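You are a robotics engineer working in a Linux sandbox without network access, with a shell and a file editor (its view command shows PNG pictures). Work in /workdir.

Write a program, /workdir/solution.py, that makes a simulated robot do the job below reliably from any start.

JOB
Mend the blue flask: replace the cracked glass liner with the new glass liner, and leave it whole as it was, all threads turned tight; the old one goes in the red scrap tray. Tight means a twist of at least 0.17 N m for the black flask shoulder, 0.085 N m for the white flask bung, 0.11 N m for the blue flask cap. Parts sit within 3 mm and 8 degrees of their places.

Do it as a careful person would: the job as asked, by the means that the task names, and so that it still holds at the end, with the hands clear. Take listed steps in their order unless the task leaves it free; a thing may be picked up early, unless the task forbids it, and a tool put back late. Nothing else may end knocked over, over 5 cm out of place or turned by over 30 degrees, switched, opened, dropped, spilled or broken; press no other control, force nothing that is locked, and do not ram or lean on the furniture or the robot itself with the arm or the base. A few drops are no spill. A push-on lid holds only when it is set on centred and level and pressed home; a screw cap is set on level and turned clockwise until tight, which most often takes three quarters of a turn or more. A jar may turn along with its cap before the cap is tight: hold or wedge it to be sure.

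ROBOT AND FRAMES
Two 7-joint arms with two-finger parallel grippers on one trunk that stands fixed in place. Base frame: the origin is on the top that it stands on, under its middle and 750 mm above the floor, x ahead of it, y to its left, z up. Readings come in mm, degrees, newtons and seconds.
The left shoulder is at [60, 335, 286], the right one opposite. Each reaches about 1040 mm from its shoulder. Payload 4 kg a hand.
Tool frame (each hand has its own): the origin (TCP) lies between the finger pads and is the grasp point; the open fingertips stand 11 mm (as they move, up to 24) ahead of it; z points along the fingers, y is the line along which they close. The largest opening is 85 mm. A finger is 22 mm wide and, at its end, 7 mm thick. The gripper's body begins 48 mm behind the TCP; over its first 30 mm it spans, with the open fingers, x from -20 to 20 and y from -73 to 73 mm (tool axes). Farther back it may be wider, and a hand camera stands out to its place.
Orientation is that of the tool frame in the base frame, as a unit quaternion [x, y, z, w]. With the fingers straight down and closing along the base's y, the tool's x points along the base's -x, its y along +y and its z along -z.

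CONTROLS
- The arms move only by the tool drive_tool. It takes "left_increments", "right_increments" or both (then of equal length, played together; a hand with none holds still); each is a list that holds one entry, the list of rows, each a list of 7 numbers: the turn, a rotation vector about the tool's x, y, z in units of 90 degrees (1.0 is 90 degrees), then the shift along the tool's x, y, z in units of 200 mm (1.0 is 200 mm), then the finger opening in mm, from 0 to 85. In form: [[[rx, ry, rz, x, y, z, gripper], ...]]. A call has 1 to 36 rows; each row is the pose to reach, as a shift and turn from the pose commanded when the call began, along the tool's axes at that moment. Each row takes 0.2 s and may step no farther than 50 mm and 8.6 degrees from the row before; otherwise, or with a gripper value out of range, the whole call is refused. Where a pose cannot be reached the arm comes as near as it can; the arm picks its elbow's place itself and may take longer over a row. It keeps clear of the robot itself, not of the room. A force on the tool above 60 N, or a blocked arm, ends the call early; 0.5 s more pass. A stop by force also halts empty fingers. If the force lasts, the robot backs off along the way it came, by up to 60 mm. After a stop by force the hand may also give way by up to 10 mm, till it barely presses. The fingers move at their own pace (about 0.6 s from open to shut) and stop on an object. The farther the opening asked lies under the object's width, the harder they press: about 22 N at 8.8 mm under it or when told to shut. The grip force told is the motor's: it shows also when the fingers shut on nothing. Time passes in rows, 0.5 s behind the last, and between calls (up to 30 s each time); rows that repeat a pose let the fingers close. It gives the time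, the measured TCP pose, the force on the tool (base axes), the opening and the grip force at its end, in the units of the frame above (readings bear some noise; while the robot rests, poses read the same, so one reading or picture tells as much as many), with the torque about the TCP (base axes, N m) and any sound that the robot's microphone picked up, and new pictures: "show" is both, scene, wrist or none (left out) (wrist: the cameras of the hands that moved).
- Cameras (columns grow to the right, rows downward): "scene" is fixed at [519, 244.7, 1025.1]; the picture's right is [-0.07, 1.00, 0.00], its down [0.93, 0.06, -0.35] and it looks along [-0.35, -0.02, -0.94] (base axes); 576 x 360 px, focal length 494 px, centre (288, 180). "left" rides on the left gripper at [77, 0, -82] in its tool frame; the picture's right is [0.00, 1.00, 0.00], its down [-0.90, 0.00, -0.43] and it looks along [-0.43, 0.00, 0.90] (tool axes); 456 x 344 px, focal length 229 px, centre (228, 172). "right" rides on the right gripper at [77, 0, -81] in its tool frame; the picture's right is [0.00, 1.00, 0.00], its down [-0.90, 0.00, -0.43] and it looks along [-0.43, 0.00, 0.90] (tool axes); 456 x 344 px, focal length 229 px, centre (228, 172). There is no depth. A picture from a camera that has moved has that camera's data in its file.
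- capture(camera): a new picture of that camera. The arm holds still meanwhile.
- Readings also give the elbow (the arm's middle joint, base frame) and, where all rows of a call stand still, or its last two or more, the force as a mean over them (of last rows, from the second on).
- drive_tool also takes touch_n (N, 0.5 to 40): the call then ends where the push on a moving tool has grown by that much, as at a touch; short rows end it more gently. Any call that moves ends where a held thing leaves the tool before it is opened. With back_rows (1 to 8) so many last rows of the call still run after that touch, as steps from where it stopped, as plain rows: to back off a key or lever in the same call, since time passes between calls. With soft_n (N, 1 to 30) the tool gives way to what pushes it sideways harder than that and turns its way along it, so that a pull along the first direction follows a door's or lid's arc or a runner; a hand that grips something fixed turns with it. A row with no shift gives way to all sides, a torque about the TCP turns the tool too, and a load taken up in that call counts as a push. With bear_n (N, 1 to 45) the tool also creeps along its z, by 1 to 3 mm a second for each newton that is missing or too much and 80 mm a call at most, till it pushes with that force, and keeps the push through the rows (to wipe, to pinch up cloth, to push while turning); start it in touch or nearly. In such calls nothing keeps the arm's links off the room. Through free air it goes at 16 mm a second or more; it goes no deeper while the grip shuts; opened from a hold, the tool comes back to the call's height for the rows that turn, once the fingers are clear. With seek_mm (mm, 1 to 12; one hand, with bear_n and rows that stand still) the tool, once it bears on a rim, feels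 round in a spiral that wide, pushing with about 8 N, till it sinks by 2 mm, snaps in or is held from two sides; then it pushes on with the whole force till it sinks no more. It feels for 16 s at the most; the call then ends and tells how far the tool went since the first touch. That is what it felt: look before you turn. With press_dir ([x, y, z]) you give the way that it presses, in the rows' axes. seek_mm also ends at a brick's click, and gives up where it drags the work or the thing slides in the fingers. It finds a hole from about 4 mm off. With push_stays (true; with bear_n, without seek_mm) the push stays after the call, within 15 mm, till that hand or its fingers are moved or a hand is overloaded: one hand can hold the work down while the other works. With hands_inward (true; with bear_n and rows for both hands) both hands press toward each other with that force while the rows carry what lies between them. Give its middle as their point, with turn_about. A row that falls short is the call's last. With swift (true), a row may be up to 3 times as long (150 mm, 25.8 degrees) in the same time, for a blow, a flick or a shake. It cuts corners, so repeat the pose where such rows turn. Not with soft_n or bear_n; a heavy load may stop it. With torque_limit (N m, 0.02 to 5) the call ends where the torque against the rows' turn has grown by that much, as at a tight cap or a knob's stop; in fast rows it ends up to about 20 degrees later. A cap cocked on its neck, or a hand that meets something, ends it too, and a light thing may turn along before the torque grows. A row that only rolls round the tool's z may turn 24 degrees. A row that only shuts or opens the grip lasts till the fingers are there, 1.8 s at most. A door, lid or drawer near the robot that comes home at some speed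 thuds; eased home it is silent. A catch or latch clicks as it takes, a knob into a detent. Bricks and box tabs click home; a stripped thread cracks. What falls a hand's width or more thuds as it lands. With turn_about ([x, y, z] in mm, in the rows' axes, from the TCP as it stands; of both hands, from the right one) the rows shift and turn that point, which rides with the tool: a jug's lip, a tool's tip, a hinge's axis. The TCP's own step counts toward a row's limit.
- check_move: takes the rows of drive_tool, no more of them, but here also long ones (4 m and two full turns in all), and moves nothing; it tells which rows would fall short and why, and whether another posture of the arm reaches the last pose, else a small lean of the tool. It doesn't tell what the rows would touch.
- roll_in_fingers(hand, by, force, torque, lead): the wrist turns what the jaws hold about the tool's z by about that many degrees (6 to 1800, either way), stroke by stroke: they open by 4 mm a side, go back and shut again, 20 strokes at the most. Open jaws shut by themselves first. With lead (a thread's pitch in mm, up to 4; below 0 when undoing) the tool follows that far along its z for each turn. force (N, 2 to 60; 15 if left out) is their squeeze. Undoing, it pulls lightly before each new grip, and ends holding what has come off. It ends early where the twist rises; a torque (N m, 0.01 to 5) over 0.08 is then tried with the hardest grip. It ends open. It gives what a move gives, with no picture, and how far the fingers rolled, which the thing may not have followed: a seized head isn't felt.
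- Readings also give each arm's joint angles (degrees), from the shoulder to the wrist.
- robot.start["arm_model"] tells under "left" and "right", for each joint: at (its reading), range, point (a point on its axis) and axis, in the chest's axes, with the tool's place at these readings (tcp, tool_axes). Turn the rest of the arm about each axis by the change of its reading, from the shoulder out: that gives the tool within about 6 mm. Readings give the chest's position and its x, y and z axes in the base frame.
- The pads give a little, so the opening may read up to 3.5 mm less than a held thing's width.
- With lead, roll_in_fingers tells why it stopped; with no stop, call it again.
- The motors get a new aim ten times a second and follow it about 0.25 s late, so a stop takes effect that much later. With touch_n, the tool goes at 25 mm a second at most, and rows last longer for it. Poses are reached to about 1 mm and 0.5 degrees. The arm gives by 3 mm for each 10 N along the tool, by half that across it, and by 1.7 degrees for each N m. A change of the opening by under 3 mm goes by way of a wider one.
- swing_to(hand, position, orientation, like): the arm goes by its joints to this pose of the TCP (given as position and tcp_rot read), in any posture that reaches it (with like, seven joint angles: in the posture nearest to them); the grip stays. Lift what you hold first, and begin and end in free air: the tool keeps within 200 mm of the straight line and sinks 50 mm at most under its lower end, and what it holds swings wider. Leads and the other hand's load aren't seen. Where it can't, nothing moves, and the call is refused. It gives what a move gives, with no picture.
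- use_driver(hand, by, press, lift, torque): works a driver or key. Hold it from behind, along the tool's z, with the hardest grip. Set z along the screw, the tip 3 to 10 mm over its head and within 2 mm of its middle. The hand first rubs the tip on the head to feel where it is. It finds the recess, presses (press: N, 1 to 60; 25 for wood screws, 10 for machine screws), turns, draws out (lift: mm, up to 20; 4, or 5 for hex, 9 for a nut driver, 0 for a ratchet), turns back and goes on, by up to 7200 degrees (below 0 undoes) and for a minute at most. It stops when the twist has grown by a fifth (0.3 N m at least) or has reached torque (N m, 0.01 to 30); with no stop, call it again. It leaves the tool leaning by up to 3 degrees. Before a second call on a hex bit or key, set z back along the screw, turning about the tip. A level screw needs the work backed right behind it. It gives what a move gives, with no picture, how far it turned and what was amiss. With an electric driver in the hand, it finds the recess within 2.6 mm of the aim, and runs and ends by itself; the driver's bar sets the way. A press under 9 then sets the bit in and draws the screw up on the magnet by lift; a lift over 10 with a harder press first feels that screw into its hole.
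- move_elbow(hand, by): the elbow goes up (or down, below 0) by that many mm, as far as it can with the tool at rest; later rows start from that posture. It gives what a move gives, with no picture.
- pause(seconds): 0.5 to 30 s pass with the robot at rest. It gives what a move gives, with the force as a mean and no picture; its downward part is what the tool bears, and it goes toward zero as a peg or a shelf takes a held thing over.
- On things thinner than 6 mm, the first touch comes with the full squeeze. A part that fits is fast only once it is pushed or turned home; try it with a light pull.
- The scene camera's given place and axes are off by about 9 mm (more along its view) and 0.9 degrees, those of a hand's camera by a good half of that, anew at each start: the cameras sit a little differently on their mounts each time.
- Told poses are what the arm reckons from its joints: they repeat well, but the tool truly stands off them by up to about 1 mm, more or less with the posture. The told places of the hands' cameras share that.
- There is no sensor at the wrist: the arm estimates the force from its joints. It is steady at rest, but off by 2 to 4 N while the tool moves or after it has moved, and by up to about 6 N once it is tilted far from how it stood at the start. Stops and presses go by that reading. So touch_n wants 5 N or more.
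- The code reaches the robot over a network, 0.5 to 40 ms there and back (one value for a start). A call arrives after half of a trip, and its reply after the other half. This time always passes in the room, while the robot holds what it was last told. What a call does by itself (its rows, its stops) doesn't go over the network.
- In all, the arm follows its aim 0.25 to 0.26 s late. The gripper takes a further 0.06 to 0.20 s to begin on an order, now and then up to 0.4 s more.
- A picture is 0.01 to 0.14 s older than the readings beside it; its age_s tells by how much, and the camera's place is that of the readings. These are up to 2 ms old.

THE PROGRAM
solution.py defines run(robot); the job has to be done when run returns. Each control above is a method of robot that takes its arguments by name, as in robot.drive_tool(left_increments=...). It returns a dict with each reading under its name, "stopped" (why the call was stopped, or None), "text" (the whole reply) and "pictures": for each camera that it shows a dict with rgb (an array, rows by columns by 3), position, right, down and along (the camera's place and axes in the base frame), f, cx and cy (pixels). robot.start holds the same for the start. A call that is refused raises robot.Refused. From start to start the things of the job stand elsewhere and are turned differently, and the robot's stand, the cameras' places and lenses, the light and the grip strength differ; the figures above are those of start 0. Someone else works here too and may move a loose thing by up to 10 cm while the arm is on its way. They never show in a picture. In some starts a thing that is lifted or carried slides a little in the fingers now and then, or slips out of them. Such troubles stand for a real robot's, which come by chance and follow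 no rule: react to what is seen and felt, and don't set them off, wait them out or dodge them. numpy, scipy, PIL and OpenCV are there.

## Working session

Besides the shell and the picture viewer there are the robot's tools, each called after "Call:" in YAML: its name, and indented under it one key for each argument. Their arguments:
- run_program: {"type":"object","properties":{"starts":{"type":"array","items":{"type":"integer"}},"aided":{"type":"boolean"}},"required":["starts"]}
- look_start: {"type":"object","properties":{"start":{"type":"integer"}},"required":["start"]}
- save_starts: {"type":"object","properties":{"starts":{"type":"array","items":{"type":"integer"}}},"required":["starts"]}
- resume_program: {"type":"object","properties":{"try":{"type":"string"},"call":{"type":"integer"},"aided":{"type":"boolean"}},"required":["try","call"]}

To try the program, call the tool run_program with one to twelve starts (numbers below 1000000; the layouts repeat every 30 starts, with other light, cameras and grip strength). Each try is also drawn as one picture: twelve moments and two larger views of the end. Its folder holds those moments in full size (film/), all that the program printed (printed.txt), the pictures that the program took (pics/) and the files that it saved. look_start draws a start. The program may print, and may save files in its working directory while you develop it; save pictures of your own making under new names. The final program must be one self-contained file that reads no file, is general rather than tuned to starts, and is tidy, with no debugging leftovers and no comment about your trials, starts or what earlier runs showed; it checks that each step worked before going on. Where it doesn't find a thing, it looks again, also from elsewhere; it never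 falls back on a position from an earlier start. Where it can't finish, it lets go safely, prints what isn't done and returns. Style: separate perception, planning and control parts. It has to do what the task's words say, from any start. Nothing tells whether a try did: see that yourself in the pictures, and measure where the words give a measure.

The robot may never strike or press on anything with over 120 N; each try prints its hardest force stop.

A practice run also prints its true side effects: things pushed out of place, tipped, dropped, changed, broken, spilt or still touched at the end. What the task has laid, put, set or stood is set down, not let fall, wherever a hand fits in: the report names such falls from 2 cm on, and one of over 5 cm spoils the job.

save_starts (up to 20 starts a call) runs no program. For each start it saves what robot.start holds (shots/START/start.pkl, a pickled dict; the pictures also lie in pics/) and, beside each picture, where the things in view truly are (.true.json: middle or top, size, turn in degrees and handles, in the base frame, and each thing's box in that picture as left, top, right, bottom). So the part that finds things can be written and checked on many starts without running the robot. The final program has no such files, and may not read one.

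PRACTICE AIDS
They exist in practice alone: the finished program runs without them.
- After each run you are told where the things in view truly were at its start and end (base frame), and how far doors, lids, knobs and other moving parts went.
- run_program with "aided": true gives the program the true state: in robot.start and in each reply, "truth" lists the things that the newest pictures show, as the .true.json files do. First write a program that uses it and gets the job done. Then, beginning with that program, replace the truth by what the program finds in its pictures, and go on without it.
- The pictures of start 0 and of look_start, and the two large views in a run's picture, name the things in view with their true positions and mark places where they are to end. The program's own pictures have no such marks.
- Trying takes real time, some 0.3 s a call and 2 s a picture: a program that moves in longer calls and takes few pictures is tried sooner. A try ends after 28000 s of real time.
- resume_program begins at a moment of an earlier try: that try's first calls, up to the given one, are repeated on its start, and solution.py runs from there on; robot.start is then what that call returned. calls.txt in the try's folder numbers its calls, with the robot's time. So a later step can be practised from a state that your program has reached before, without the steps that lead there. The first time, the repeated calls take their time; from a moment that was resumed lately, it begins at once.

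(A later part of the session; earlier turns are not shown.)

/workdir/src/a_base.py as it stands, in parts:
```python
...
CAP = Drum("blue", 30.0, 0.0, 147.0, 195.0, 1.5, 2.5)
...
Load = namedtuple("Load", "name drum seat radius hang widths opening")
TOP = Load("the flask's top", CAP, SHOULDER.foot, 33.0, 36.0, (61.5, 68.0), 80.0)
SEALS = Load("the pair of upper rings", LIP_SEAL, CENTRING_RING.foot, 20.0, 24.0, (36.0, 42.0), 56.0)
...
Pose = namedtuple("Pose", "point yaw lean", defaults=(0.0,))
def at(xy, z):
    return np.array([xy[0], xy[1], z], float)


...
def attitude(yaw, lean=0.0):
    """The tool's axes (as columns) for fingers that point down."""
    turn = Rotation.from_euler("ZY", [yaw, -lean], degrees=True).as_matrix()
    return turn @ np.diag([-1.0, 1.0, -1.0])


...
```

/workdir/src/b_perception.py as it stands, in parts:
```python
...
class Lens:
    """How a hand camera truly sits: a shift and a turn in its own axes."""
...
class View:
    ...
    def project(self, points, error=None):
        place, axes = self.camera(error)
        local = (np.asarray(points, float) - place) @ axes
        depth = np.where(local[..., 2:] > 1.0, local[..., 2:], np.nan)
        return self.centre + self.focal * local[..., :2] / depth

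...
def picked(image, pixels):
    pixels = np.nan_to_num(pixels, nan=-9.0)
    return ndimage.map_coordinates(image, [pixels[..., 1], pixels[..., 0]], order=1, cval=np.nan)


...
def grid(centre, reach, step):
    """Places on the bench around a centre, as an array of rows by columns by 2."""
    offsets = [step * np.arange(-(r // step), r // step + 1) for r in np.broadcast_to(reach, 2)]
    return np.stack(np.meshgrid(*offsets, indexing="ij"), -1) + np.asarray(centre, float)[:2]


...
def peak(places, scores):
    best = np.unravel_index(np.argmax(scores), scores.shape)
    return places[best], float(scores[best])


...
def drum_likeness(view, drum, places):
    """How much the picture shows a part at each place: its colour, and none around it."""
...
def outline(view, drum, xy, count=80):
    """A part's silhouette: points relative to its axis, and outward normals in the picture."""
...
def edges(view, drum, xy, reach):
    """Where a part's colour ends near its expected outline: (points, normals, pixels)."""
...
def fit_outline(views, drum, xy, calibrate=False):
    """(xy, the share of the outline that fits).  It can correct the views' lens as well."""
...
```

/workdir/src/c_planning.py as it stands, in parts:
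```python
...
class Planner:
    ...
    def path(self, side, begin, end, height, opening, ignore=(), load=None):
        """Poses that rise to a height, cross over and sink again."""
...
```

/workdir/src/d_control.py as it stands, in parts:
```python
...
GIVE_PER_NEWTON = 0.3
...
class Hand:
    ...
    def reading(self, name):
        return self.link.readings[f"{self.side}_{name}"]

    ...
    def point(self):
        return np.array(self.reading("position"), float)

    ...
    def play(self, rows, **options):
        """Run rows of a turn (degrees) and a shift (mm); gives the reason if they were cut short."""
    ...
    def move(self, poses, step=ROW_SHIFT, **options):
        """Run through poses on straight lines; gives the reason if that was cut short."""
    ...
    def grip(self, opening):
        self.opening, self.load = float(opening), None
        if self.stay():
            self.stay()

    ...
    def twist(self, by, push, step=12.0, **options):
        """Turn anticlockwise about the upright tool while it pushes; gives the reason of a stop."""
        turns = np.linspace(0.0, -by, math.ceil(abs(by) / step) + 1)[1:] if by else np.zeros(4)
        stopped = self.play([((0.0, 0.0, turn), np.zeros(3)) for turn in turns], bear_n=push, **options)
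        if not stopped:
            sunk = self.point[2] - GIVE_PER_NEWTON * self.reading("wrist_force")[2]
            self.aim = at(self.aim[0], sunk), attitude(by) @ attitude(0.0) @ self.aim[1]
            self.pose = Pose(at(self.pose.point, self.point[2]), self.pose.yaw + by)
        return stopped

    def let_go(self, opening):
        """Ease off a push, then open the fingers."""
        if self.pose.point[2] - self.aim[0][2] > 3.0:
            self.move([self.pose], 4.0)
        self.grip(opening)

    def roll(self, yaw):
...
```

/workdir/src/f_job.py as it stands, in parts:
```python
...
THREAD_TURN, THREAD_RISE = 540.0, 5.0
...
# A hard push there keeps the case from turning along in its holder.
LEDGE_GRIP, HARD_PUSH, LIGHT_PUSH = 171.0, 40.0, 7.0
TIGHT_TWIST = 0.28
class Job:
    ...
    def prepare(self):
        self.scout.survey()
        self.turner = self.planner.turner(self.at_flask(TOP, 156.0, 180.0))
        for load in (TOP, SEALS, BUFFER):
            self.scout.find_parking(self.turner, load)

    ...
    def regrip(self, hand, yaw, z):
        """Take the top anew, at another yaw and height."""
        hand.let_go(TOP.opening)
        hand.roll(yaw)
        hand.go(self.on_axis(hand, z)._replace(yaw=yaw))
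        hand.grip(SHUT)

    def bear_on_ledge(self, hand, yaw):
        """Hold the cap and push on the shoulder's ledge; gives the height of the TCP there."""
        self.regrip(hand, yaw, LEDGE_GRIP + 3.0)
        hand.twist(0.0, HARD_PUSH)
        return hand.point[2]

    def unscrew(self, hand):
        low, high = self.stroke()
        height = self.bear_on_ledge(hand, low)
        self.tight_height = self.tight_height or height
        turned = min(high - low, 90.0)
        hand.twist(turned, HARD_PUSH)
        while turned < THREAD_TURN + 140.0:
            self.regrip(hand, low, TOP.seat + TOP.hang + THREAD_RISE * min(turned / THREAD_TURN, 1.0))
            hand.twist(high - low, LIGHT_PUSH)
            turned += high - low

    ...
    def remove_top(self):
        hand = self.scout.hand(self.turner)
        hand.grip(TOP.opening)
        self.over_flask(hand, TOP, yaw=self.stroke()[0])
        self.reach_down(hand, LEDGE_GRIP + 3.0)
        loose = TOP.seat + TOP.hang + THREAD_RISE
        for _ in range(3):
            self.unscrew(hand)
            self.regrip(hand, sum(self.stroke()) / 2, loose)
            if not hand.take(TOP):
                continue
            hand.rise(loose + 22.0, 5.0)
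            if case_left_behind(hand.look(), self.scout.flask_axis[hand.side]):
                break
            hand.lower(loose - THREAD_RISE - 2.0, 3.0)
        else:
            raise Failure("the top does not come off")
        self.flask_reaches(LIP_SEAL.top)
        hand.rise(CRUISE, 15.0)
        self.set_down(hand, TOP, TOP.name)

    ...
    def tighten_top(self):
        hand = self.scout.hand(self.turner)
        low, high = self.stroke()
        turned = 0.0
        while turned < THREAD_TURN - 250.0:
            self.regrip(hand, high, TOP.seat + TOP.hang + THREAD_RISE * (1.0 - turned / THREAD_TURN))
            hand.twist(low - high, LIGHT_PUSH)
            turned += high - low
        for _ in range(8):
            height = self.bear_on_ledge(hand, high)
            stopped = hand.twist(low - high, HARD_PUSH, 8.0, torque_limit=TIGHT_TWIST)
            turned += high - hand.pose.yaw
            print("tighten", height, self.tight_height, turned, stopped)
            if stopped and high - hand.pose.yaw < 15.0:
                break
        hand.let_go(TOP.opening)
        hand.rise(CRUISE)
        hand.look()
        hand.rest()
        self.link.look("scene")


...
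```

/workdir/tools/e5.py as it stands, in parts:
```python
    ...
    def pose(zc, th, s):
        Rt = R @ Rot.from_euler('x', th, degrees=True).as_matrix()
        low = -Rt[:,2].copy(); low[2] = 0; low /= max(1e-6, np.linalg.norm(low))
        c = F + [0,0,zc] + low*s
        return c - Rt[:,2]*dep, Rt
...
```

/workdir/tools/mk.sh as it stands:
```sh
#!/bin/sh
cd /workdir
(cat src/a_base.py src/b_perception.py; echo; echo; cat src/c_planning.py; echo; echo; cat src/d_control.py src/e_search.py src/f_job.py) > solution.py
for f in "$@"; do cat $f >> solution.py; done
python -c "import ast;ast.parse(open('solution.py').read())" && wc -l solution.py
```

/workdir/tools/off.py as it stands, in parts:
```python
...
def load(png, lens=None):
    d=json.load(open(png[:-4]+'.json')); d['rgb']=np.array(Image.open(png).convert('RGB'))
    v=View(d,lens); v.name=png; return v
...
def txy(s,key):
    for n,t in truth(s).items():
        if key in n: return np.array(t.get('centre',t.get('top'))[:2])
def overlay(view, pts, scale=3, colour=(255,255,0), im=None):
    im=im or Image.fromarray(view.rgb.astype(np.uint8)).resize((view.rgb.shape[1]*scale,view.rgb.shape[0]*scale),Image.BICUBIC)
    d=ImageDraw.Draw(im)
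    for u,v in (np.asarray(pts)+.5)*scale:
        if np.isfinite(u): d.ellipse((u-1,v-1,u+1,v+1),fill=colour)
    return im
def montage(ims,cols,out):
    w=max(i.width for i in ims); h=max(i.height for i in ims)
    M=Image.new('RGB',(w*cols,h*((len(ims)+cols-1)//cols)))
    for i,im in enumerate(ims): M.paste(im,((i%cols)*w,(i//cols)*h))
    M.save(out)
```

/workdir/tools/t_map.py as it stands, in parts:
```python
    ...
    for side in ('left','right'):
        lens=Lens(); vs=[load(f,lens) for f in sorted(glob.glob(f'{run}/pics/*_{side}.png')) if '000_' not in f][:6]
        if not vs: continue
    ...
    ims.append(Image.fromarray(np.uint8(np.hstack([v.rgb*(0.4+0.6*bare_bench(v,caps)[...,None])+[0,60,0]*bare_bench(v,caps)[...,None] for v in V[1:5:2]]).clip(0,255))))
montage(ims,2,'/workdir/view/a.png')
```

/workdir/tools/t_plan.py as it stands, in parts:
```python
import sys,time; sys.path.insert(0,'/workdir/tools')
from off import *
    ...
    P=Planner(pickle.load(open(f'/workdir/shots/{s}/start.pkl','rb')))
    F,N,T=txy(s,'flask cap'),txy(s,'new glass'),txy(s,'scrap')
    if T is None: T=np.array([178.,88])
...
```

```bash
cd /workdir && cat > tools/p.sh <<'E'
#!/bin/sh
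# p.sh run start [from [to]]
sed -e 's/ *\(left\|right\) joints allow a turn about the tool.s z of:/ Z/' -e 's/stopped in row/row/' -e 's/(\(left\|right\) hand): //' -e 's/drive //' /workdir/runs/$1_start$2/printed.txt | awk -v a=${3:-0} -v b=${4:-99999} '{ if (substr($1,1,1)=="#") n=substr($1,2)+0; if (n>=a && n<=b) print }' | cut -c1-${W:-200}
E
chmod +x tools/p.sh; tools/p.sh 033 22 1 80 | grep -v "^  "; tools/p.sh 033 8 25 60
```

```text
#1 [6.2] r n=28  p=[294.6, -487.1, 432.4] yaw=-168 tilt=0.3 F=[-0.6, -0.7, -1.0] w=85.1 Z [220.0, -190.0]
#2 [8.7] r n=10  p=[257.4, -528.0, 449.4] yaw=-225 tilt=0.2 F=[0.3, 0.5, -0.6] w=85.1 Z [170.0, -230.0]
#3 [14.8] l n=28  p=[285.1, 407.4, 448.7] yaw=-191 tilt=0.3 F=[-0.9, -2.2, 0.3] w=85.1 Z [200.0, -210.0]
#4 [17.1] l n=9  p=[258.2, 528.6, 449.7] yaw=-135 tilt=0.3 F=[-0.2, -2.6, -0.8] w=85.1 Z [230.0, -170.0]
#5 look scene new:[223,-239,75]y-40t0 shoulder:[175,-100,146]y-90t0 label:[205,430,75]y-90t0 feeder:[246,430,38]y-90t0
#6 [22.4] r n=23  p=[188.2, -99.8, 330.1] yaw=-249 tilt=0.2 F=[-0.3, 0.8, 0.1] w=85.1 Z [50.0, -300.0]
#7 look right new:[223,-239,75]y-40t0 shoulder:[175,-100,146]y-90t0 cap:[175,-100,171]y-90t0 case:[175,-100,69]y-90t0 label:[205,430,75]y-90t0 tray:[215,142,18]y-63t0 feeder:[246,430,38]y-90t0
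#8 [28.1] r n=26  p=[188.1, -99.7, 329.9] yaw=-119 tilt=0.1 F=[-0.9, -1.0, -0.9] w=85.1 Z [180.0, -170.0]
#9 look right new:[223,-239,75]y-40t0 shoulder:[175,-100,146]y-90t0 cap:[175,-100,171]y-90t0 case:[175,-100,69]y-90t0 label:[205,430,75]y-90t0 tray:[215,142,18]y-63t0 feeder:[246,430,38]y-90t0
#10 [33.9] r n=26  p=[188.3, -100.1, 329.6] yaw=11 tilt=0.2 F=[-0.2, -0.1, -1.0] w=85.1 Z [310.0, -40.0]
#11 look right new:[223,-239,75]y-40t0 shoulder:[175,-100,146]y-90t0 cap:[175,-100,171]y-90t0 case:[175,-100,69]y-90t0 label:[205,430,75]y-90t0 tray:[215,142,18]y-63t0 feeder:[246,430,38]y-90t0
#12 [38.1] r n=18  p=[174.7, -101.2, 235.0] yaw=13 tilt=0.2 F=[-0.2, -0.5, 0.1] w=85.1 Z [300.0, -40.0]
#13 look right new:[223,-239,75]y-40t0 shoulder:[175,-100,146]y-90t0 cap:[175,-100,171]y-90t0 case:[175,-100,69]y-90t0 tray:[215,142,18]y-63t0 label:[205,430,75]y-90t0 feeder:[246,430,38]y-90t0
#14 [43.9] r n=26  p=[175.3, -101.3, 235.3] yaw=-117 tilt=0.3 F=[-1.2, -0.2, 0.9] w=85.1 Z [170.0, -170.0]
#15 look right new:[223,-239,75]y-40t0 shoulder:[175,-100,146]y-90t0 cap:[175,-100,171]y-90t0 case:[175,-100,69]y-90t0 tray:[215,142,18]y-63t0 label:[205,430,75]y-90t0 feeder:[246,430,38]y-90t0
#16 [49.6] r n=26  p=[175.8, -101.5, 234.8] yaw=-247 tilt=0.2 F=[-0.5, -0.8, -0.9] w=85.1 Z [40.0, -300.0]
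#17 look right new:[223,-239,75]y-40t0 shoulder:[175,-100,146]y-90t0 cap:[175,-100,171]y-90t0 case:[175,-100,69]y-90t0 tray:[215,142,18]y-63t0 label:[205,430,75]y-90t0 feeder:[246,430,38]y-90t0
#18 [55.4] r n=25  p=[257.6, -528.3, 449.2] yaw=-225 tilt=0.3 F=[-0.3, 0.7, 0.1] w=85.1 Z [170.0, -230.0]
#19 [61.1] l n=26  p=[216.8, 160.3, 380.7] yaw=58 tilt=0.4 F=[0.5, -1.2, -0.7] w=85.1 Z [110.0, -330.0]
#20 [64.8] l n=16  p=[174.7, -101.8, 329.9] yaw=-25 tilt=0.1 F=[-0.7, -1.4, -1.5] w=85.1 Z [100.0, -320.0]
#21 look left new:[223,-239,75]y-40t0 shoulder:[175,-100,146]y-90t0 cap:[175,-100,171]y-90t0 case:[175,-100,69]y-90t0 tray:[215,142,18]y-63t0
#22 [70.5] l n=26  p=[174.9, -101.4, 329.8] yaw=-255 tilt=0.1 F=[1.2, -1.7, 0.0] w=85.1 Z [230.0, -190.0]
#23 look left new:[223,-239,75]y-40t0 shoulder:[175,-100,146]y-90t0 cap:[175,-100,171]y-90t0 case:[175,-100,69]y-90t0 tray:[215,142,18]y-63t0
#24 [76.3] l n=26  p=[174.4, -101.6, 330.0] yaw=-125 tilt=0.1 F=[-1.1, -0.7, -0.8] w=85.1 Z [360.0, -60.0]
#25 look left new:[223,-239,75]y-40t0 shoulder:[175,-100,146]y-90t0 cap:[175,-100,171]y-90t0 case:[175,-100,69]y-90t0 tray:[215,142,18]y-63t0
#26 [80.5] l n=18  p=[175.6, -101.3, 234.6] yaw=-125 tilt=0.1 F=[-0.6, -1.4, -0.5] w=85.1 Z [360.0, -80.0]
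#27 look left new:[223,-239,75]y-40t0 shoulder:[175,-100,146]y-90t0 cap:[175,-100,171]y-90t0 case:[175,-100,69]y-90t0 tray:[215,142,18]y-63t0
#28 [86.3] l n=26  p=[175.5, -101.7, 235.0] yaw=-255 tilt=0.1 F=[0.3, -0.2, -1.7] w=85.1 Z [230.0, -210.0]
#29 look left new:[223,-239,75]y-40t0 shoulder:[175,-100,146]y-90t0 cap:[175,-100,171]y-90t0 case:[175,-100,69]y-90t0 tray:[215,142,18]y-63t0
#30 [92.0] l n=26  p=[175.3, -101.7, 234.9] yaw=-25 tilt=0.2 F=[-1.0, -2.4, -0.4] w=85.1 Z [100.0, -340.0]
#31 look left new:[223,-239,75]y-40t0 shoulder:[175,-100,146]y-90t0 cap:[175,-100,171]y-90t0 case:[175,-100,69]y-90t0 tray:[215,142,18]y-63t0
STEP take the top off
#32 [103.2] l n=32  p=[289.5, 342.3, 428.9] yaw=-216 tilt=0.3 F=[-0.3, -1.1, 0.3] w=85.1 Z [200.0, -220.0]
#33 [106.3] l n=13  p=[257.8, 528.0, 450.2] yaw=-135 tilt=0.1 F=[-1.3, -1.0, -0.1] w=85.1 Z [180.0, -170.0]
#34 [107.2] r n=1  p=[257.6, -528.2, 450.1] yaw=-225 tilt=0.3 F=[-0.6, 0.2, -1.9] w=80.0 Z [170.0, -230.0]
#35 [112.5] r n=24  p=[174.9, -100.9, 234.4] yaw=-177 tilt=0.2 F=[-0.6, 0.0, 0.2] w=80.5 Z [110.0, -230.0]
#36 [113.2] r n=1  p=[175.5, -101.9, 214.7] yaw=-177 tilt=0.1 F=[0.7, 0.8, 0.1] w=80.0 Z [110.0, -230.0]
#37 [115.5] r n=9 {'touch_n': 7.0} p=[175.4, -101.5, 174.0] yaw=-177 tilt=0.2 F=[0.8, -0.7, 1.8] w=80.0 Z [110.0, -240.0]
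#38 [116.3] r n=1  p=[175.5, -101.4, 174.3] yaw=-177 tilt=0.1 F=[0.6, -0.8, 1.5] w=80.0 Z [110.0, -240.0]
#39 [117.0] r n=1  p=[175.5, -101.4, 174.3] yaw=-177 tilt=0.1 F=[0.6, -0.7, 1.2] w=80.0 Z [110.0, -240.0]
#40 [118.6] r n=1  p=[175.5, -101.2, 174.4] yaw=-177 tilt=0.3 F=[0.0, 0.4, 0.9] w=60.0 Z [110.0, -240.0]
#41 [119.9] r n=4 {'bear_n': 40.0} p=[176.0, -99.8, 165.3] yaw=-177 tilt=0.3 F=[-2.7, -4.6, 34.1] w=60.0 Z [120.0, -330.0]
#42 [122.7] r n=8 {'bear_n': 40.0} p=[176.4, -98.5, 165.7] yaw=-87 tilt=0.6 F=[-3.5, -4.1, 41.1] w=60.0 Z [210.0, -240.0]
#43 [124.0] r n=4  p=[176.0, -99.1, 166.2] yaw=-87 tilt=0.5 F=[-0.3, 0.8, 10.2] w=60.0 Z [210.0, -240.0]
#44 [125.4] r n=1  p=[175.9, -99.1, 166.2] yaw=-87 tilt=0.3 F=[0.1, -0.5, -1.1] w=80.0 Z [210.0, -240.0]
#45 [127.3] r n=5  p=[175.1, -102.0, 162.8] yaw=-177 tilt=0.2 F=[-0.9, 0.5, 0.4] w=80.0 Z [180.0, -230.0]
#46 [128.0] r n=1  p=[174.9, -101.9, 153.6] yaw=-177 tilt=0.1 F=[0.5, -0.4, 0.4] w=80.0 Z [180.0, -230.0]
#47 [128.7] r n=1  p=[175.8, -102.2, 153.7] yaw=-177 tilt=0.1 F=[0.6, 0.1, -0.1] w=80.0 Z [180.0, -230.0]
#48 [129.6] r n=2  p=[174.3, -100.5, 156.6] yaw=-177 tilt=0.1 F=[-1.1, -0.4, -0.6] w=80.0 Z [180.0, -230.0]
#49 [130.6] r n=2  p=[175.1, -101.4, 156.6] yaw=-177 tilt=0.0 F=[-1.0, -0.4, -0.3] w=80.0 Z [180.0, -230.0]
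#50 [132.2] r n=1  p=[175.1, -101.7, 157.3] yaw=-177 tilt=0.1 F=[-0.6, -0.6, 0.6] w=67.6 Z [180.0, -230.0]
#51 [135.9] r n=10 {'bear_n': 7.0} p=[176.0, -101.4, 158.3] yaw=-57 tilt=0.4 F=[0.7, -1.4, 7.9] w=67.2 Z [300.0, -110.0]
#52 [137.2] r n=1  p=[175.9, -101.6, 158.4] yaw=-57 tilt=0.5 F=[0.3, -0.1, 0.1] w=80.5 Z [300.0, -110.0]
#53 [139.3] r n=6  p=[175.7, -101.8, 155.6] yaw=-177 tilt=0.3 F=[-0.1, -0.1, -0.5] w=80.5 Z [70.0, -230.0]
#54 [140.0] r n=1  p=[175.3, -101.9, 157.2] yaw=-177 tilt=0.3 F=[-0.2, 0.3, -1.4] w=80.5 Z [70.0, -230.0]
#55 [141.6] r n=1  p=[175.2, -101.6, 157.5] yaw=-177 tilt=0.2 F=[0.5, 2.4, -1.1] w=68.3 Z [70.0, -230.0]
#56 [145.2] r n=10 {'bear_n': 7.0} p=[175.1, -101.0, 158.5] yaw=-57 tilt=0.4 F=[0.4, 1.0, 6.0] w=68.1 Z [210.0, -110.0]
#57 [146.5] r n=1  p=[175.1, -101.0, 158.5] yaw=-57 tilt=0.3 F=[-0.3, -0.1, -0.7] w=80.5 Z [220.0, -110.0]
#58 [148.5] r n=6  p=[175.5, -102.2, 155.4] yaw=-177 tilt=0.4 F=[-0.1, 0.2, -0.4] w=80.5 Z [40.0, -230.0]
#59 [149.2] r n=1  p=[174.9, -101.6, 158.0] yaw=-177 tilt=0.4 F=[0.7, -0.3, -0.7] w=80.5 Z [40.0, -230.0]
#60 [149.9] r n=1  p=[174.8, -101.7, 157.8] yaw=-177 tilt=0.4 F=[0.9, -0.2, -1.0] w=80.5 Z [40.0, -230.0]
#61 [150.8] r n=2  p=[175.1, -102.1, 159.4] yaw=-177 tilt=0.3 F=[-0.8, -0.2, 0.0] w=80.5 Z [40.0, -230.0]
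#62 [152.2] r n=1  p=[175.5, -101.3, 159.7] yaw=-177 tilt=0.3 F=[-1.2, 0.5, 0.5] w=66.5 Z [40.0, -230.0]
#63 [155.8] r n=10 {'bear_n': 7.0} p=[175.6, -101.0, 161.0] yaw=-57 tilt=0.3 F=[-1.5, 1.6, 6.2] w=66.5 Z [180.0, -110.0]
#64 [157.2] r n=1  p=[175.6, -101.0, 161.0] yaw=-57 tilt=0.2 F=[-0.5, 0.6, -1.0] w=80.0 Z [190.0, -110.0]
#65 [159.2] r n=6  p=[175.6, -101.0, 158.7] yaw=-177 tilt=0.1 F=[-0.1, -2.0, -1.0] w=80.0 Z [40.0, -230.0]
#66 [159.9] r n=1  p=[175.7, -101.2, 159.7] yaw=-177 tilt=0.1 F=[0.6, -1.9, -0.6] w=80.0 Z [40.0, -230.0]
#67 [161.5] r n=1  p=[175.5, -101.0, 160.3] yaw=-177 tilt=0.2 F=[0.4, 0.1, 2.9] w=66.7 Z [40.0, -230.0]
#68 [165.1] r n=10 {'bear_n': 7.0} p=[175.2, -101.0, 161.4] yaw=-57 tilt=0.0 F=[-1.5, -0.3, 6.6] w=66.5 Z [180.0, -110.0]
#69 [166.5] r n=1  p=[175.0, -101.2, 161.4] yaw=-57 tilt=0.1 F=[-1.3, -0.7, 0.6] w=80.7 Z [190.0, -110.0]
#70 [168.5] r n=6  p=[175.5, -101.7, 159.5] yaw=-177 tilt=0.1 F=[0.3, 0.4, 0.5] w=80.5 Z [40.0, -230.0]
#71 [169.2] r n=1  p=[175.5, -102.2, 160.6] yaw=-177 tilt=0.3 F=[-0.7, 0.1, -0.2] w=80.7 Z [40.0, -230.0]
#72 [170.6] r n=1  p=[176.0, -101.8, 161.1] yaw=-177 tilt=0.2 F=[-0.9, 0.1, -0.1] w=67.2 Z [40.0, -230.0]
#73 [174.2] r n=10 {'bear_n': 7.0} p=[175.6, -100.9, 161.1] yaw=-57 tilt=0.5 F=[-1.7, 2.2, 6.9] w=66.7 Z [180.0, -110.0]
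#74 [175.7] r n=1  p=[175.8, -100.8, 161.2] yaw=-57 tilt=0.3 F=[0.4, 0.7, 0.2] w=80.0 Z [180.0, -110.0]
#75 [177.0] r n=3  p=[175.7, -101.6, 158.8] yaw=-117 tilt=0.1 F=[-0.8, 0.5, -0.1] w=80.0 Z [80.0, -160.0]
#76 [177.7] r n=1  p=[175.5, -101.4, 160.8] yaw=-117 tilt=0.1 F=[0.3, 0.0, -0.7] w=80.0 Z [80.0, -160.0]
#77 [179.1] r n=1  p=[175.5, -101.1, 160.9] yaw=-117 tilt=0.1 F=[0.8, -0.2, -0.1] w=67.2 Z [80.0, -160.0]
#78 [179.8] r n=1  p=[175.6, -101.1, 160.9] yaw=-117 tilt=0.1 F=[0.7, 0.1, 0.1] w=67.2 Z [80.0, -160.0]
#79 [181.3] r n=5  p=[175.1, -101.5, 182.5] yaw=-117 tilt=0.1 F=[-0.2, -0.6, -0.9] w=67.2 Z [90.0, -170.0]
#80 look right new:[223,-239,75]y-40t0 shoulder:[175,-102,172]y-121t0 cap:[175,-102,197]y-121t0 cracked:[175,-101,91]y-80t0 case:[175,-101,69]y-80t0 tray:[215,142,18]y-63t0 label:[205,430,75]y-90t0 fe
Traceback (most recent call last):
RuntimeError: input and output rank must be > 0
#25 [62.3] l n=4 {'bear_n': 40.0} p=[176.6, 651.1, 165.5] yaw=-170 tilt=0.3 F=[-2.6, -2.2, 34.0] w=58.8 Z [200.0, -320.0]
#26 [65.2] l n=8 {'bear_n': 40.0} p=[175.7, 652.6, 165.9] yaw=-80 tilt=0.7 F=[-4.2, -4.0, 40.1] w=58.8 Z [290.0, -230.0]
#27 [66.5] l n=4  p=[175.8, 651.7, 165.9] yaw=-80 tilt=0.4 F=[-3.3, 2.8, 13.1] w=58.8 Z [290.0, -230.0]
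#28 [68.0] l n=1  p=[175.7, 651.6, 166.1] yaw=-80 tilt=0.4 F=[-0.9, 1.2, 1.6] w=80.4 Z [290.0, -230.0]
#29 [69.6] l n=5  p=[175.8, 649.7, 160.1] yaw=-170 tilt=0.2 F=[-1.6, 0.2, 2.9] w=80.4 Z [200.0, -320.0]
#30 [70.3] l n=1  p=[175.5, 649.0, 150.8] yaw=-170 tilt=0.4 F=[-1.6, 1.0, 2.4] w=80.4 Z [200.0, -320.0]
#31 [71.0] l n=1  p=[175.3, 649.2, 151.2] yaw=-170 tilt=0.3 F=[-1.3, 1.2, 1.7] w=80.4 Z [200.0, -320.0]
#32 [72.0] l n=2  p=[176.0, 649.5, 156.9] yaw=-170 tilt=0.4 F=[-0.7, 0.7, 0.9] w=80.4 Z [200.0, -320.0]
#33 [73.4] l n=1  p=[175.9, 650.1, 156.5] yaw=-170 tilt=0.4 F=[-1.5, 0.5, 1.1] w=68.0 Z [200.0, -320.0]
#34 [77.0] l n=10 {'bear_n': 7.0} p=[175.8, 649.9, 157.3] yaw=-50 tilt=0.1 F=[-1.1, 1.5, 6.8] w=68.0 Z [320.0, -200.0]
#35 [78.5] l n=1  p=[175.7, 649.8, 157.3] yaw=-50 tilt=0.1 F=[-1.4, 2.7, 1.6] w=80.4 Z [320.0, -200.0]
#36 [80.5] l n=6  p=[175.6, 649.8, 155.0] yaw=-170 tilt=0.0 F=[-1.4, 2.4, 0.8] w=80.4 Z [200.0, -320.0]
#37 [81.2] l n=1  p=[176.1, 649.2, 157.4] yaw=-170 tilt=0.4 F=[-1.4, 1.4, -0.3] w=80.4 Z [200.0, -230.0]
#38 [82.8] l n=1  p=[176.2, 649.7, 158.1] yaw=-170 tilt=0.5 F=[-1.2, 1.5, 2.3] w=66.8 Z [200.0, -230.0]
#39 [86.4] l n=10 {'bear_n': 7.0} p=[175.8, 649.8, 159.4] yaw=-50 tilt=0.3 F=[-1.5, -0.6, 6.3] w=66.4 Z [320.0, -110.0]
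#40 [87.8] l n=1  p=[175.7, 649.6, 159.4] yaw=-50 tilt=0.3 F=[-1.2, 0.5, 1.7] w=80.0 Z [320.0, -110.0]
#41 [89.8] l n=6  p=[175.7, 649.6, 156.8] yaw=-170 tilt=0.3 F=[-0.9, 1.2, 1.6] w=80.0 Z [200.0, -230.0]
#42 [90.5] l n=1  p=[176.1, 649.4, 158.4] yaw=-170 tilt=0.4 F=[0.2, 0.5, 1.6] w=80.0 Z [200.0, -230.0]
#43 [92.0] l n=1  p=[176.1, 649.5, 158.6] yaw=-170 tilt=0.4 F=[0.0, 1.2, 1.5] w=68.0 Z [200.0, -230.0]
#44 [95.6] l n=10 {'bear_n': 7.0} p=[176.5, 650.0, 159.6] yaw=-50 tilt=0.4 F=[-0.7, 0.6, 7.1] w=68.0 Z [320.0, -110.0]
#45 [96.9] l n=1  p=[176.3, 649.9, 159.6] yaw=-50 tilt=0.3 F=[-1.1, 0.4, 1.5] w=80.4 Z [320.0, -110.0]
#46 [99.2] l n=6  p=[175.9, 649.4, 157.2] yaw=-170 tilt=0.5 F=[-0.8, 1.6, 2.7] w=80.4 Z [200.0, -230.0]
#47 [99.9] l n=1  p=[175.9, 649.1, 159.7] yaw=-170 tilt=0.5 F=[-1.7, 0.6, 1.4] w=80.4 Z [200.0, -230.0]
#48 [101.5] l n=1  p=[176.0, 649.4, 159.9] yaw=-170 tilt=0.2 F=[-0.8, 0.6, 1.8] w=67.6 Z [200.0, -230.0]
#49 [105.1] l n=10 {'bear_n': 7.0} p=[176.8, 649.4, 160.7] yaw=-50 tilt=0.2 F=[-0.8, 3.0, 4.9] w=67.2 Z [320.0, -110.0]
#50 [106.5] l n=1  p=[176.8, 649.4, 160.8] yaw=-50 tilt=0.2 F=[-0.4, 2.2, 0.2] w=80.8 Z [320.0, -110.0]
#51 [108.8] l n=6  p=[176.1, 648.8, 158.1] yaw=-170 tilt=0.4 F=[-0.4, 1.0, 1.6] w=80.8 Z [200.0, -230.0]
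#52 [109.5] l n=1  p=[175.9, 649.1, 160.4] yaw=-170 tilt=0.3 F=[-1.6, 1.9, 0.4] w=80.8 Z [200.0, -230.0]
#53 [111.2] l n=1  p=[176.0, 649.2, 160.6] yaw=-170 tilt=0.3 F=[-2.5, 1.1, 3.7] w=67.6 Z [200.0, -230.0]
#54 [114.8] l n=10 {'bear_n': 7.0} p=[176.4, 649.2, 160.7] yaw=-50 tilt=0.3 F=[-1.3, 0.9, 8.3] w=67.6 Z [320.0, -110.0]
#55 [116.2] l n=1  p=[176.3, 649.0, 160.7] yaw=-50 tilt=0.3 F=[-2.0, 1.6, 2.0] w=80.8 Z [320.0, -110.0]
#56 [117.5] l n=3  p=[176.2, 650.2, 159.1] yaw=-110 tilt=0.5 F=[-1.0, 0.2, 1.6] w=80.8 Z [260.0, -170.0]
#57 [118.2] l n=1  p=[175.7, 648.8, 161.6] yaw=-110 tilt=0.4 F=[-0.9, 0.8, -1.1] w=80.8 Z [260.0, -170.0]
#58 [119.8] l n=1  p=[176.2, 649.6, 161.9] yaw=-110 tilt=0.4 F=[-1.2, 0.9, 0.4] w=65.9 Z [260.0, -170.0]
#59 [120.5] l n=1  p=[176.2, 649.6, 161.9] yaw=-110 tilt=0.4 F=[-0.9, 0.9, 0.4] w=65.9 Z [260.0, -170.0]
#60 [122.0] l n=5  p=[176.4, 649.0, 183.5] yaw=-110 tilt=0.4 F=[-1.3, 1.8, -1.9] w=65.9 Z [260.0, -160.0]
```

```bash
cd /workdir && cat > tools/t_cal2.py <<'E'
import sys,time; sys.path.insert(0,'/workdir/tools')
from off import *
np.set_printoptions(suppress=True,linewidth=200)
for run in sorted(glob.glob(sys.argv[1])):
    s=int(run.split('start')[1]); F=txy(s,'flask cap')
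    for side in ('left','right'):
        lens=Lens(); vs=[load(f,lens) for f in sorted(glob.glob(f'{run}/pics/*_{side}.png')) if '000_' not in f][:6]
        if len(vs)<6: continue
        P=grid(F+[30,-20],100,4.); xy,l=peak(P,sum(drum_likeness(v,CAP,P) for v in vs[:3]))
        xy3,sh3=fit_outline(vs[:3],CAP,xy,True); e3=lens.error.copy()
        xy6,sh=fit_outline(vs,CAP,xy3,True)
        print(s,side,'3:',(xy3-F).round(2),round(sh3,2),e3.round(2),'6:',(xy6-F).round(2),round(sh,2),lens.error.round(2))
        print('    single:',[ (fit_outline([v],CAP,xy6)[0]-xy6).round(1).tolist() for v in vs])
        if len(sys.argv)>2 and sys.argv[2]==f'{s}{side}':
            ims=[]
            for v in vs:
                p,n,px=edges(v,CAP,xy6,3.); im=overlay(v,v.project(outline(v,CAP,xy6)[0]+at(xy6,0)),4,(255,0,0)); im=overlay(v,px,4,im=im)
                c=(v.project(at(xy6,175))*4).astype(int); ims.append(im.crop((c[0]-280,c[1]-320,c[0]+280,c[1]+320)))
            montage(ims,3,'/workdir/view/a.png')
E
python tools/t_cal2.py 'runs/03[03]_*' 22right; grep -h "cap:\|cap " runs/017_start22/printed.txt | cut -c1-150 | head
```

```text
1 left 3: [-0.05 -1.07] 0.5 [-0.65 -0.42 12.03 -0.08  0.01  0.02] 6: [-0.18 -1.  ] 0.6 [-1.47 -1.43 11.78 -0.35  0.22 -0.03]
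    single: [[0.1, -0.2], [0.1, 0.0], [0.5, 0.5], [0.1, -0.2], [0.0, 0.1], [-0.3, 0.2]]
1 right 3: [-0.4  -1.59] 0.57 [ 3.69 -3.06  2.61  0.35  0.22  0.05] 6: [-0.33 -1.57] 0.59 [ 6.77 -4.    2.61  0.16 -0.49 -0.3 ]
    single: [[0.7, -0.8], [-0.1, 0.1], [0.1, 0.1], [-0.0, -0.0], [-0.0, -0.1], [0.1, 0.1]]
16 left 3: [ 0.18 -0.29] 0.64 [-4.27 -4.21  9.93  0.15 -0.4  -0.13] 6: [ 0.11 -0.26] 0.61 [-3.07 -3.52  9.97  0.32 -0.69 -0.14]
    single: [[-0.1, 0.0], [-0.0, 0.1], [0.1, -0.1], [0.1, 0.2], [-0.1, 0.1], [0.1, -0.2]]
16 right 3: [ 1.66 -0.66] 0.48 [-2.21 -3.07 -8.48  0.04  0.05  0.08] 6: [ 1.49 -0.62] 0.56 [-2.39 -3.48 -9.29 -0.07  0.07  0.27]
    single: [[-0.1, -0.0], [0.1, 0.0], [0.2, -0.1], [-0.2, -0.0], [0.1, 0.0], [-0.1, 0.1]]
20 left 3: [ 0.83 -0.11] 0.63 [-0.33  3.09 -8.98 -0.06 -0.15 -0.1 ] 6: [ 0.56 -0.05] 0.53 [-0.78  3.52 -8.85  0.01 -0.08  0.08]
    single: [[-0.1, -0.0], [0.0, 0.2], [0.1, -0.3], [0.0, 0.3], [-0.0, -0.0], [0.0, -0.1]]
20 right 3: [ 2.25 -0.15] 0.48 [-3.49 -1.81 -0.03  0.09 -0.14  0.01] 6: [1.67 0.18] 0.55 [-3.16 -3.95  0.01 -0.36 -0.23  0.21]
    single: [[0.4, -0.7], [0.7, 0.0], [0.7, -0.3], [-0.1, 0.1], [-0.2, -0.0], [-0.0, 0.1]]
0 left 3: [ 0.12 -0.32] 0.44 [ 1.95 -5.41 -5.83  0.53  0.19  0.06] 6: [ 0.08 -0.45] 0.54 [ 2.99 -5.18 -5.41  0.58 -0.05  0.05]
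    single: [[0.1, 0.2], [-0.1, 0.0], [-1.1, 1.0], [-0.1, -0.1], [-0.0, 0.0], [0.1, -0.1]]
0 right 3: [ 0.3  -1.12] 0.52 [-1.05 -0.7   4.26  0.14  0.01  0.02] 6: [ 0.08 -1.26] 0.54 [-0.23  0.08  4.22  0.31 -0.19  0.3 ]
    single: [[-0.1, 0.2], [0.2, 0.0], [0.1, -0.1], [-0.1, -0.1], [0.3, -0.1], [-0.0, 0.0]]
22 left 3: [ 0.16 -1.28] 0.51 [-0.65 -0.7  -1.79  0.06  0.14  0.08] 6: [-0.02 -1.05] 0.51 [-2.13  0.02 -1.78  0.26  0.45  0.25]
    single: [[0.2, -0.3], [0.0, -0.1], [0.1, 0.0], [0.0, 0.0], [-0.1, 0.1], [-0.2, 0.1]]
22 right 3: [-0.01 -1.42] 0.57 [-0.52 -2.61  9.5   0.15  0.17  0.09] 6: [-0.02 -1.52] 0.55 [-1.41 -4.12  9.71 -0.22  0.4  -0.01]
    single: [[0.1, 0.1], [-0.0, -0.0], [-0.1, 0.0], [-0.0, -0.1], [0.0, -0.0], [-0.1, 0.1]]
8 left 3: [ 0.59 -0.49] 0.57 [ 2.46  3.32  5.02 -0.36  0.36  0.14] 6: [ 0.58 -0.61] 0.57 [ 2.06  2.06  5.22 -0.66  0.44  0.3 ]
    single: [[-0.0, 0.2], [0.1, 0.1], [0.1, -0.0], [0.0, -0.0], [0.0, 0.0], [-0.1, 0.0]]
       cap:[289, 11, 51] y-174 t0  shoulder:[289, 11, 26] y-174 t0
       blue flask cap [289.0, 11.0, 51.0] [60.0, 60.0, 48.0] -174.0 0 [27.0, 75.0]
```

View /workdir/view/a.png

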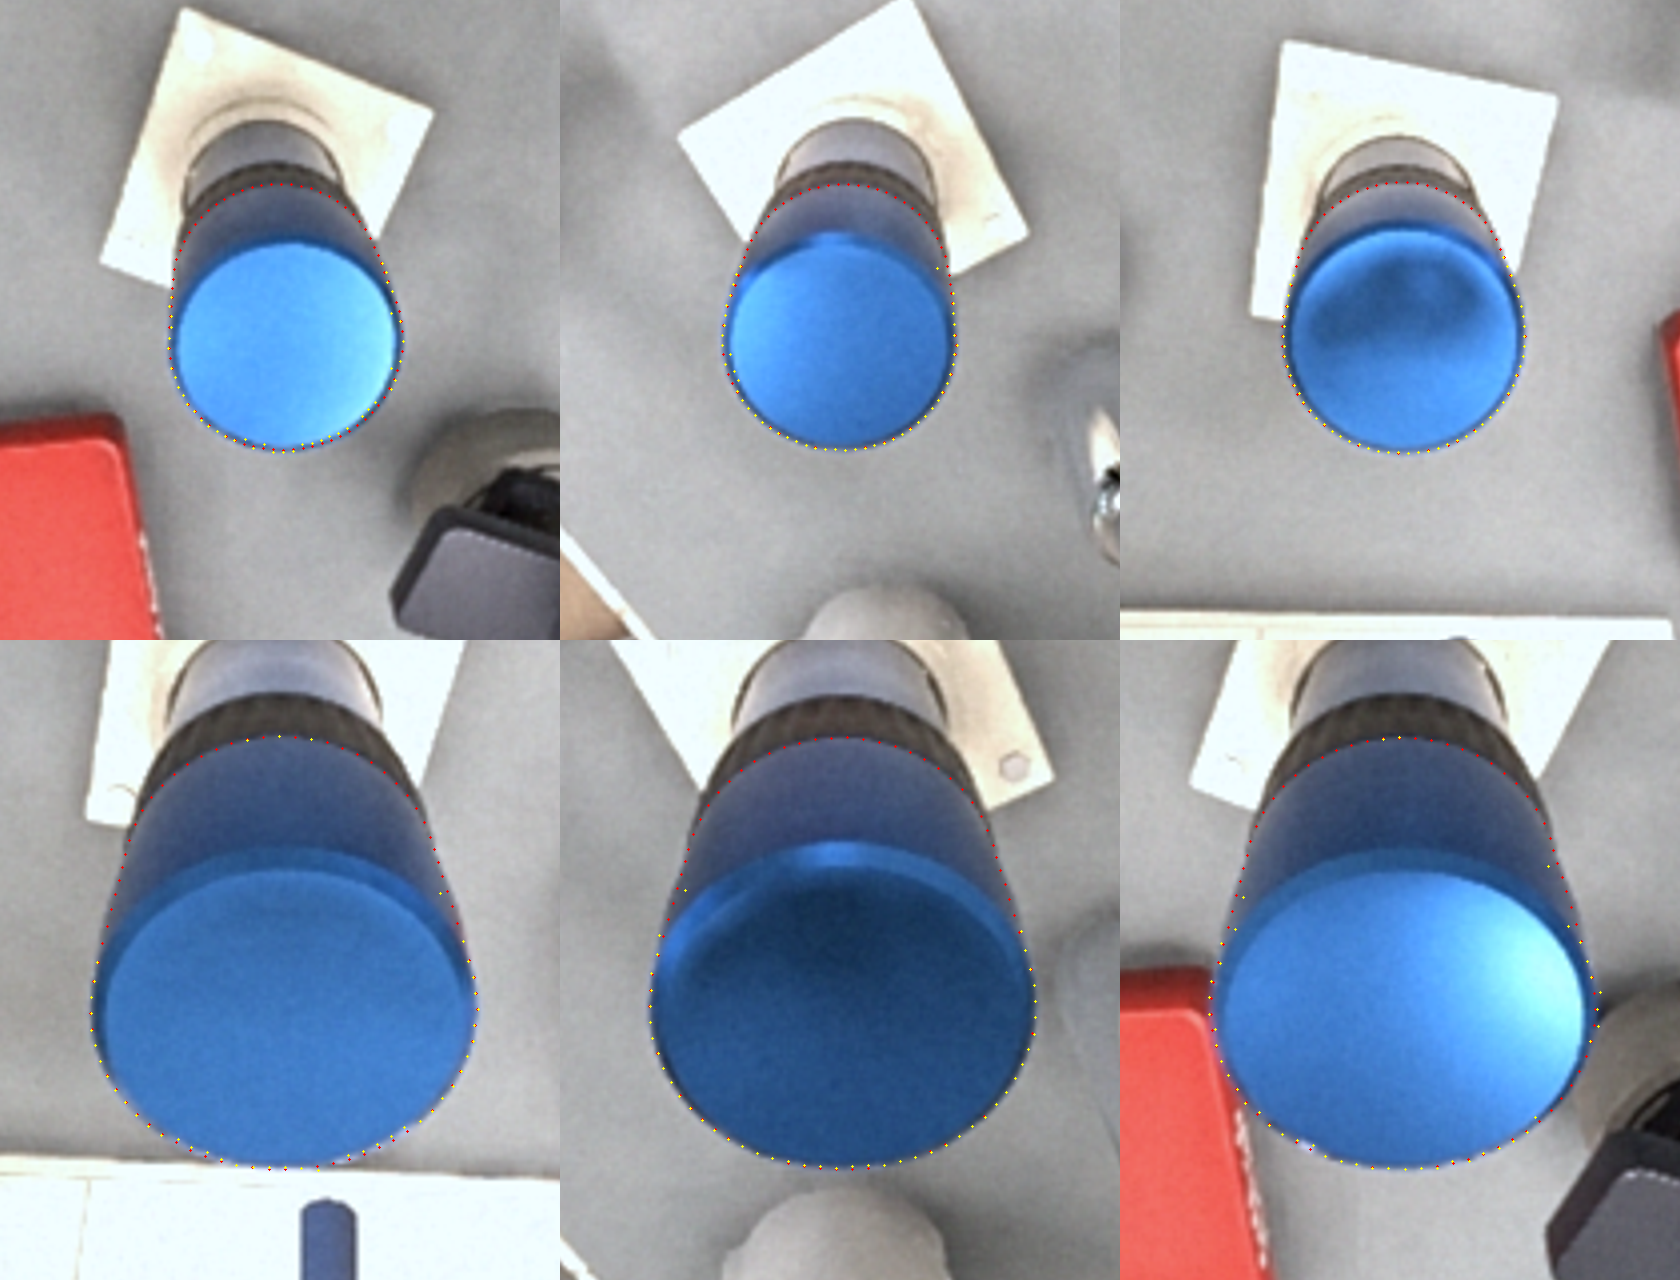

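```bash
cd /workdir && python - <<'E'
def sub(p, a, b):
    s=open(p).read(); assert s.count(a)==1, (p, a, s.count(a)); open(p,'w').write(s.replace(a,b))
sub('src/b_perception.py','''    pixels = np.nan_to_num(pixels, nan=-9.0)
    return ndimage.map_coordinates(image, [pixels[..., 1], pixels[..., 0]], order=1, cval=np.nan)
''','''    columns, rows = np.nan_to_num(pixels, nan=-9.0).reshape(-1, 2).T
    return ndimage.map_coordinates(image, [rows, columns], order=1, cval=np.nan).reshape(pixels.shape[:-1])
''')
sub('src/a_base.py','33.0, 36.0, (61.5, 68.0), 80.0)','33.0, 52.0, (56.0, 63.0), 80.0)')
sub('src/d_control.py','''        turns = np.linspace(0.0, -by, math.ceil(abs(by) / step) + 1)[1:] if by else np.zeros(4)
        stopped = self.play([((0.0, 0.0, turn), np.zeros(3)) for turn in turns], bear_n=push, **options)
        if not stopped:
            sunk = self.point[2] - GIVE_PER_NEWTON * self.reading("wrist_force")[2]
            self.aim = at(self.aim[0], sunk), attitude(by) @ attitude(0.0) @ self.aim[1]
            self.pose = Pose(at(self.pose.point, self.point[2]), self.pose.yaw + by)
        return stopped

    def let_go(self, opening):
        """Ease off a push, then open the fingers."""
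        if self.pose.point[2] - self.aim[0][2] > 3.0:
            self.move([self.pose], 4.0)
        self.grip(opening)
''','''        turns = np.linspace(0.0, -by, math.ceil(abs(by) / step) + 1)[1:] if by else np.zeros(7)
        stopped = self.play([((0.0, 0.0, turn), np.zeros(3)) for turn in turns], bear_n=push, **options)
        if not stopped:
            sunk = self.point[2] - GIVE_PER_NEWTON * self.reading("wrist_force")[2]
            self.aim = at(self.aim[0], sunk), attitude(by) @ attitude(0.0) @ self.aim[1]
            self.pose = Pose(at(self.pose.point, self.point[2]), self.pose.yaw + by)
        return stopped

    def bear(self, push):
        self.twist(0.0, push)

    def let_go(self, opening):
        """Ease off a push, then open the fingers."""
        if self.reading("wrist_force")[2] > 12.0:
            self.bear(3.0)
        self.grip(opening)
''')
sub('src/f_job.py','''LEDGE_GRIP, HARD_PUSH, LIGHT_PUSH = 171.0, 40.0, 7.0''','''CAP_GRIP, HARD_PUSH, LIGHT_PUSH = TOP.seat + TOP.hang, 40.0, 7.0
SHOULDER_GRIP = 159.5''')
s=open('src/f_job.py').read()
s=s.replace('LEDGE_GRIP + 3.0','CAP_GRIP').replace('hand.twist(0.0, HARD_PUSH)','hand.bear(HARD_PUSH)')
s=s.replace('self.regrip(hand, low, TOP.seat + TOP.hang + THREAD_RISE * min','self.regrip(hand, low, SHOULDER_GRIP + THREAD_RISE * min')
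s=s.replace('self.regrip(hand, high, TOP.seat + TOP.hang + THREAD_RISE * (1.0 - turned / THREAD_TURN))','self.regrip(hand, high, CAP_GRIP + THREAD_RISE * (1.0 - turned / THREAD_TURN))')
s=s.replace('loose = TOP.seat + TOP.hang + THREAD_RISE','loose = CAP_GRIP + THREAD_RISE').replace('156.0, 180.0','SHOULDER_GRIP, CAP_GRIP + THREAD_RISE')
open('src/f_job.py','w').write(s)
E
tools/mk.sh tools/log.py
```

```text
1404 solution.py
```

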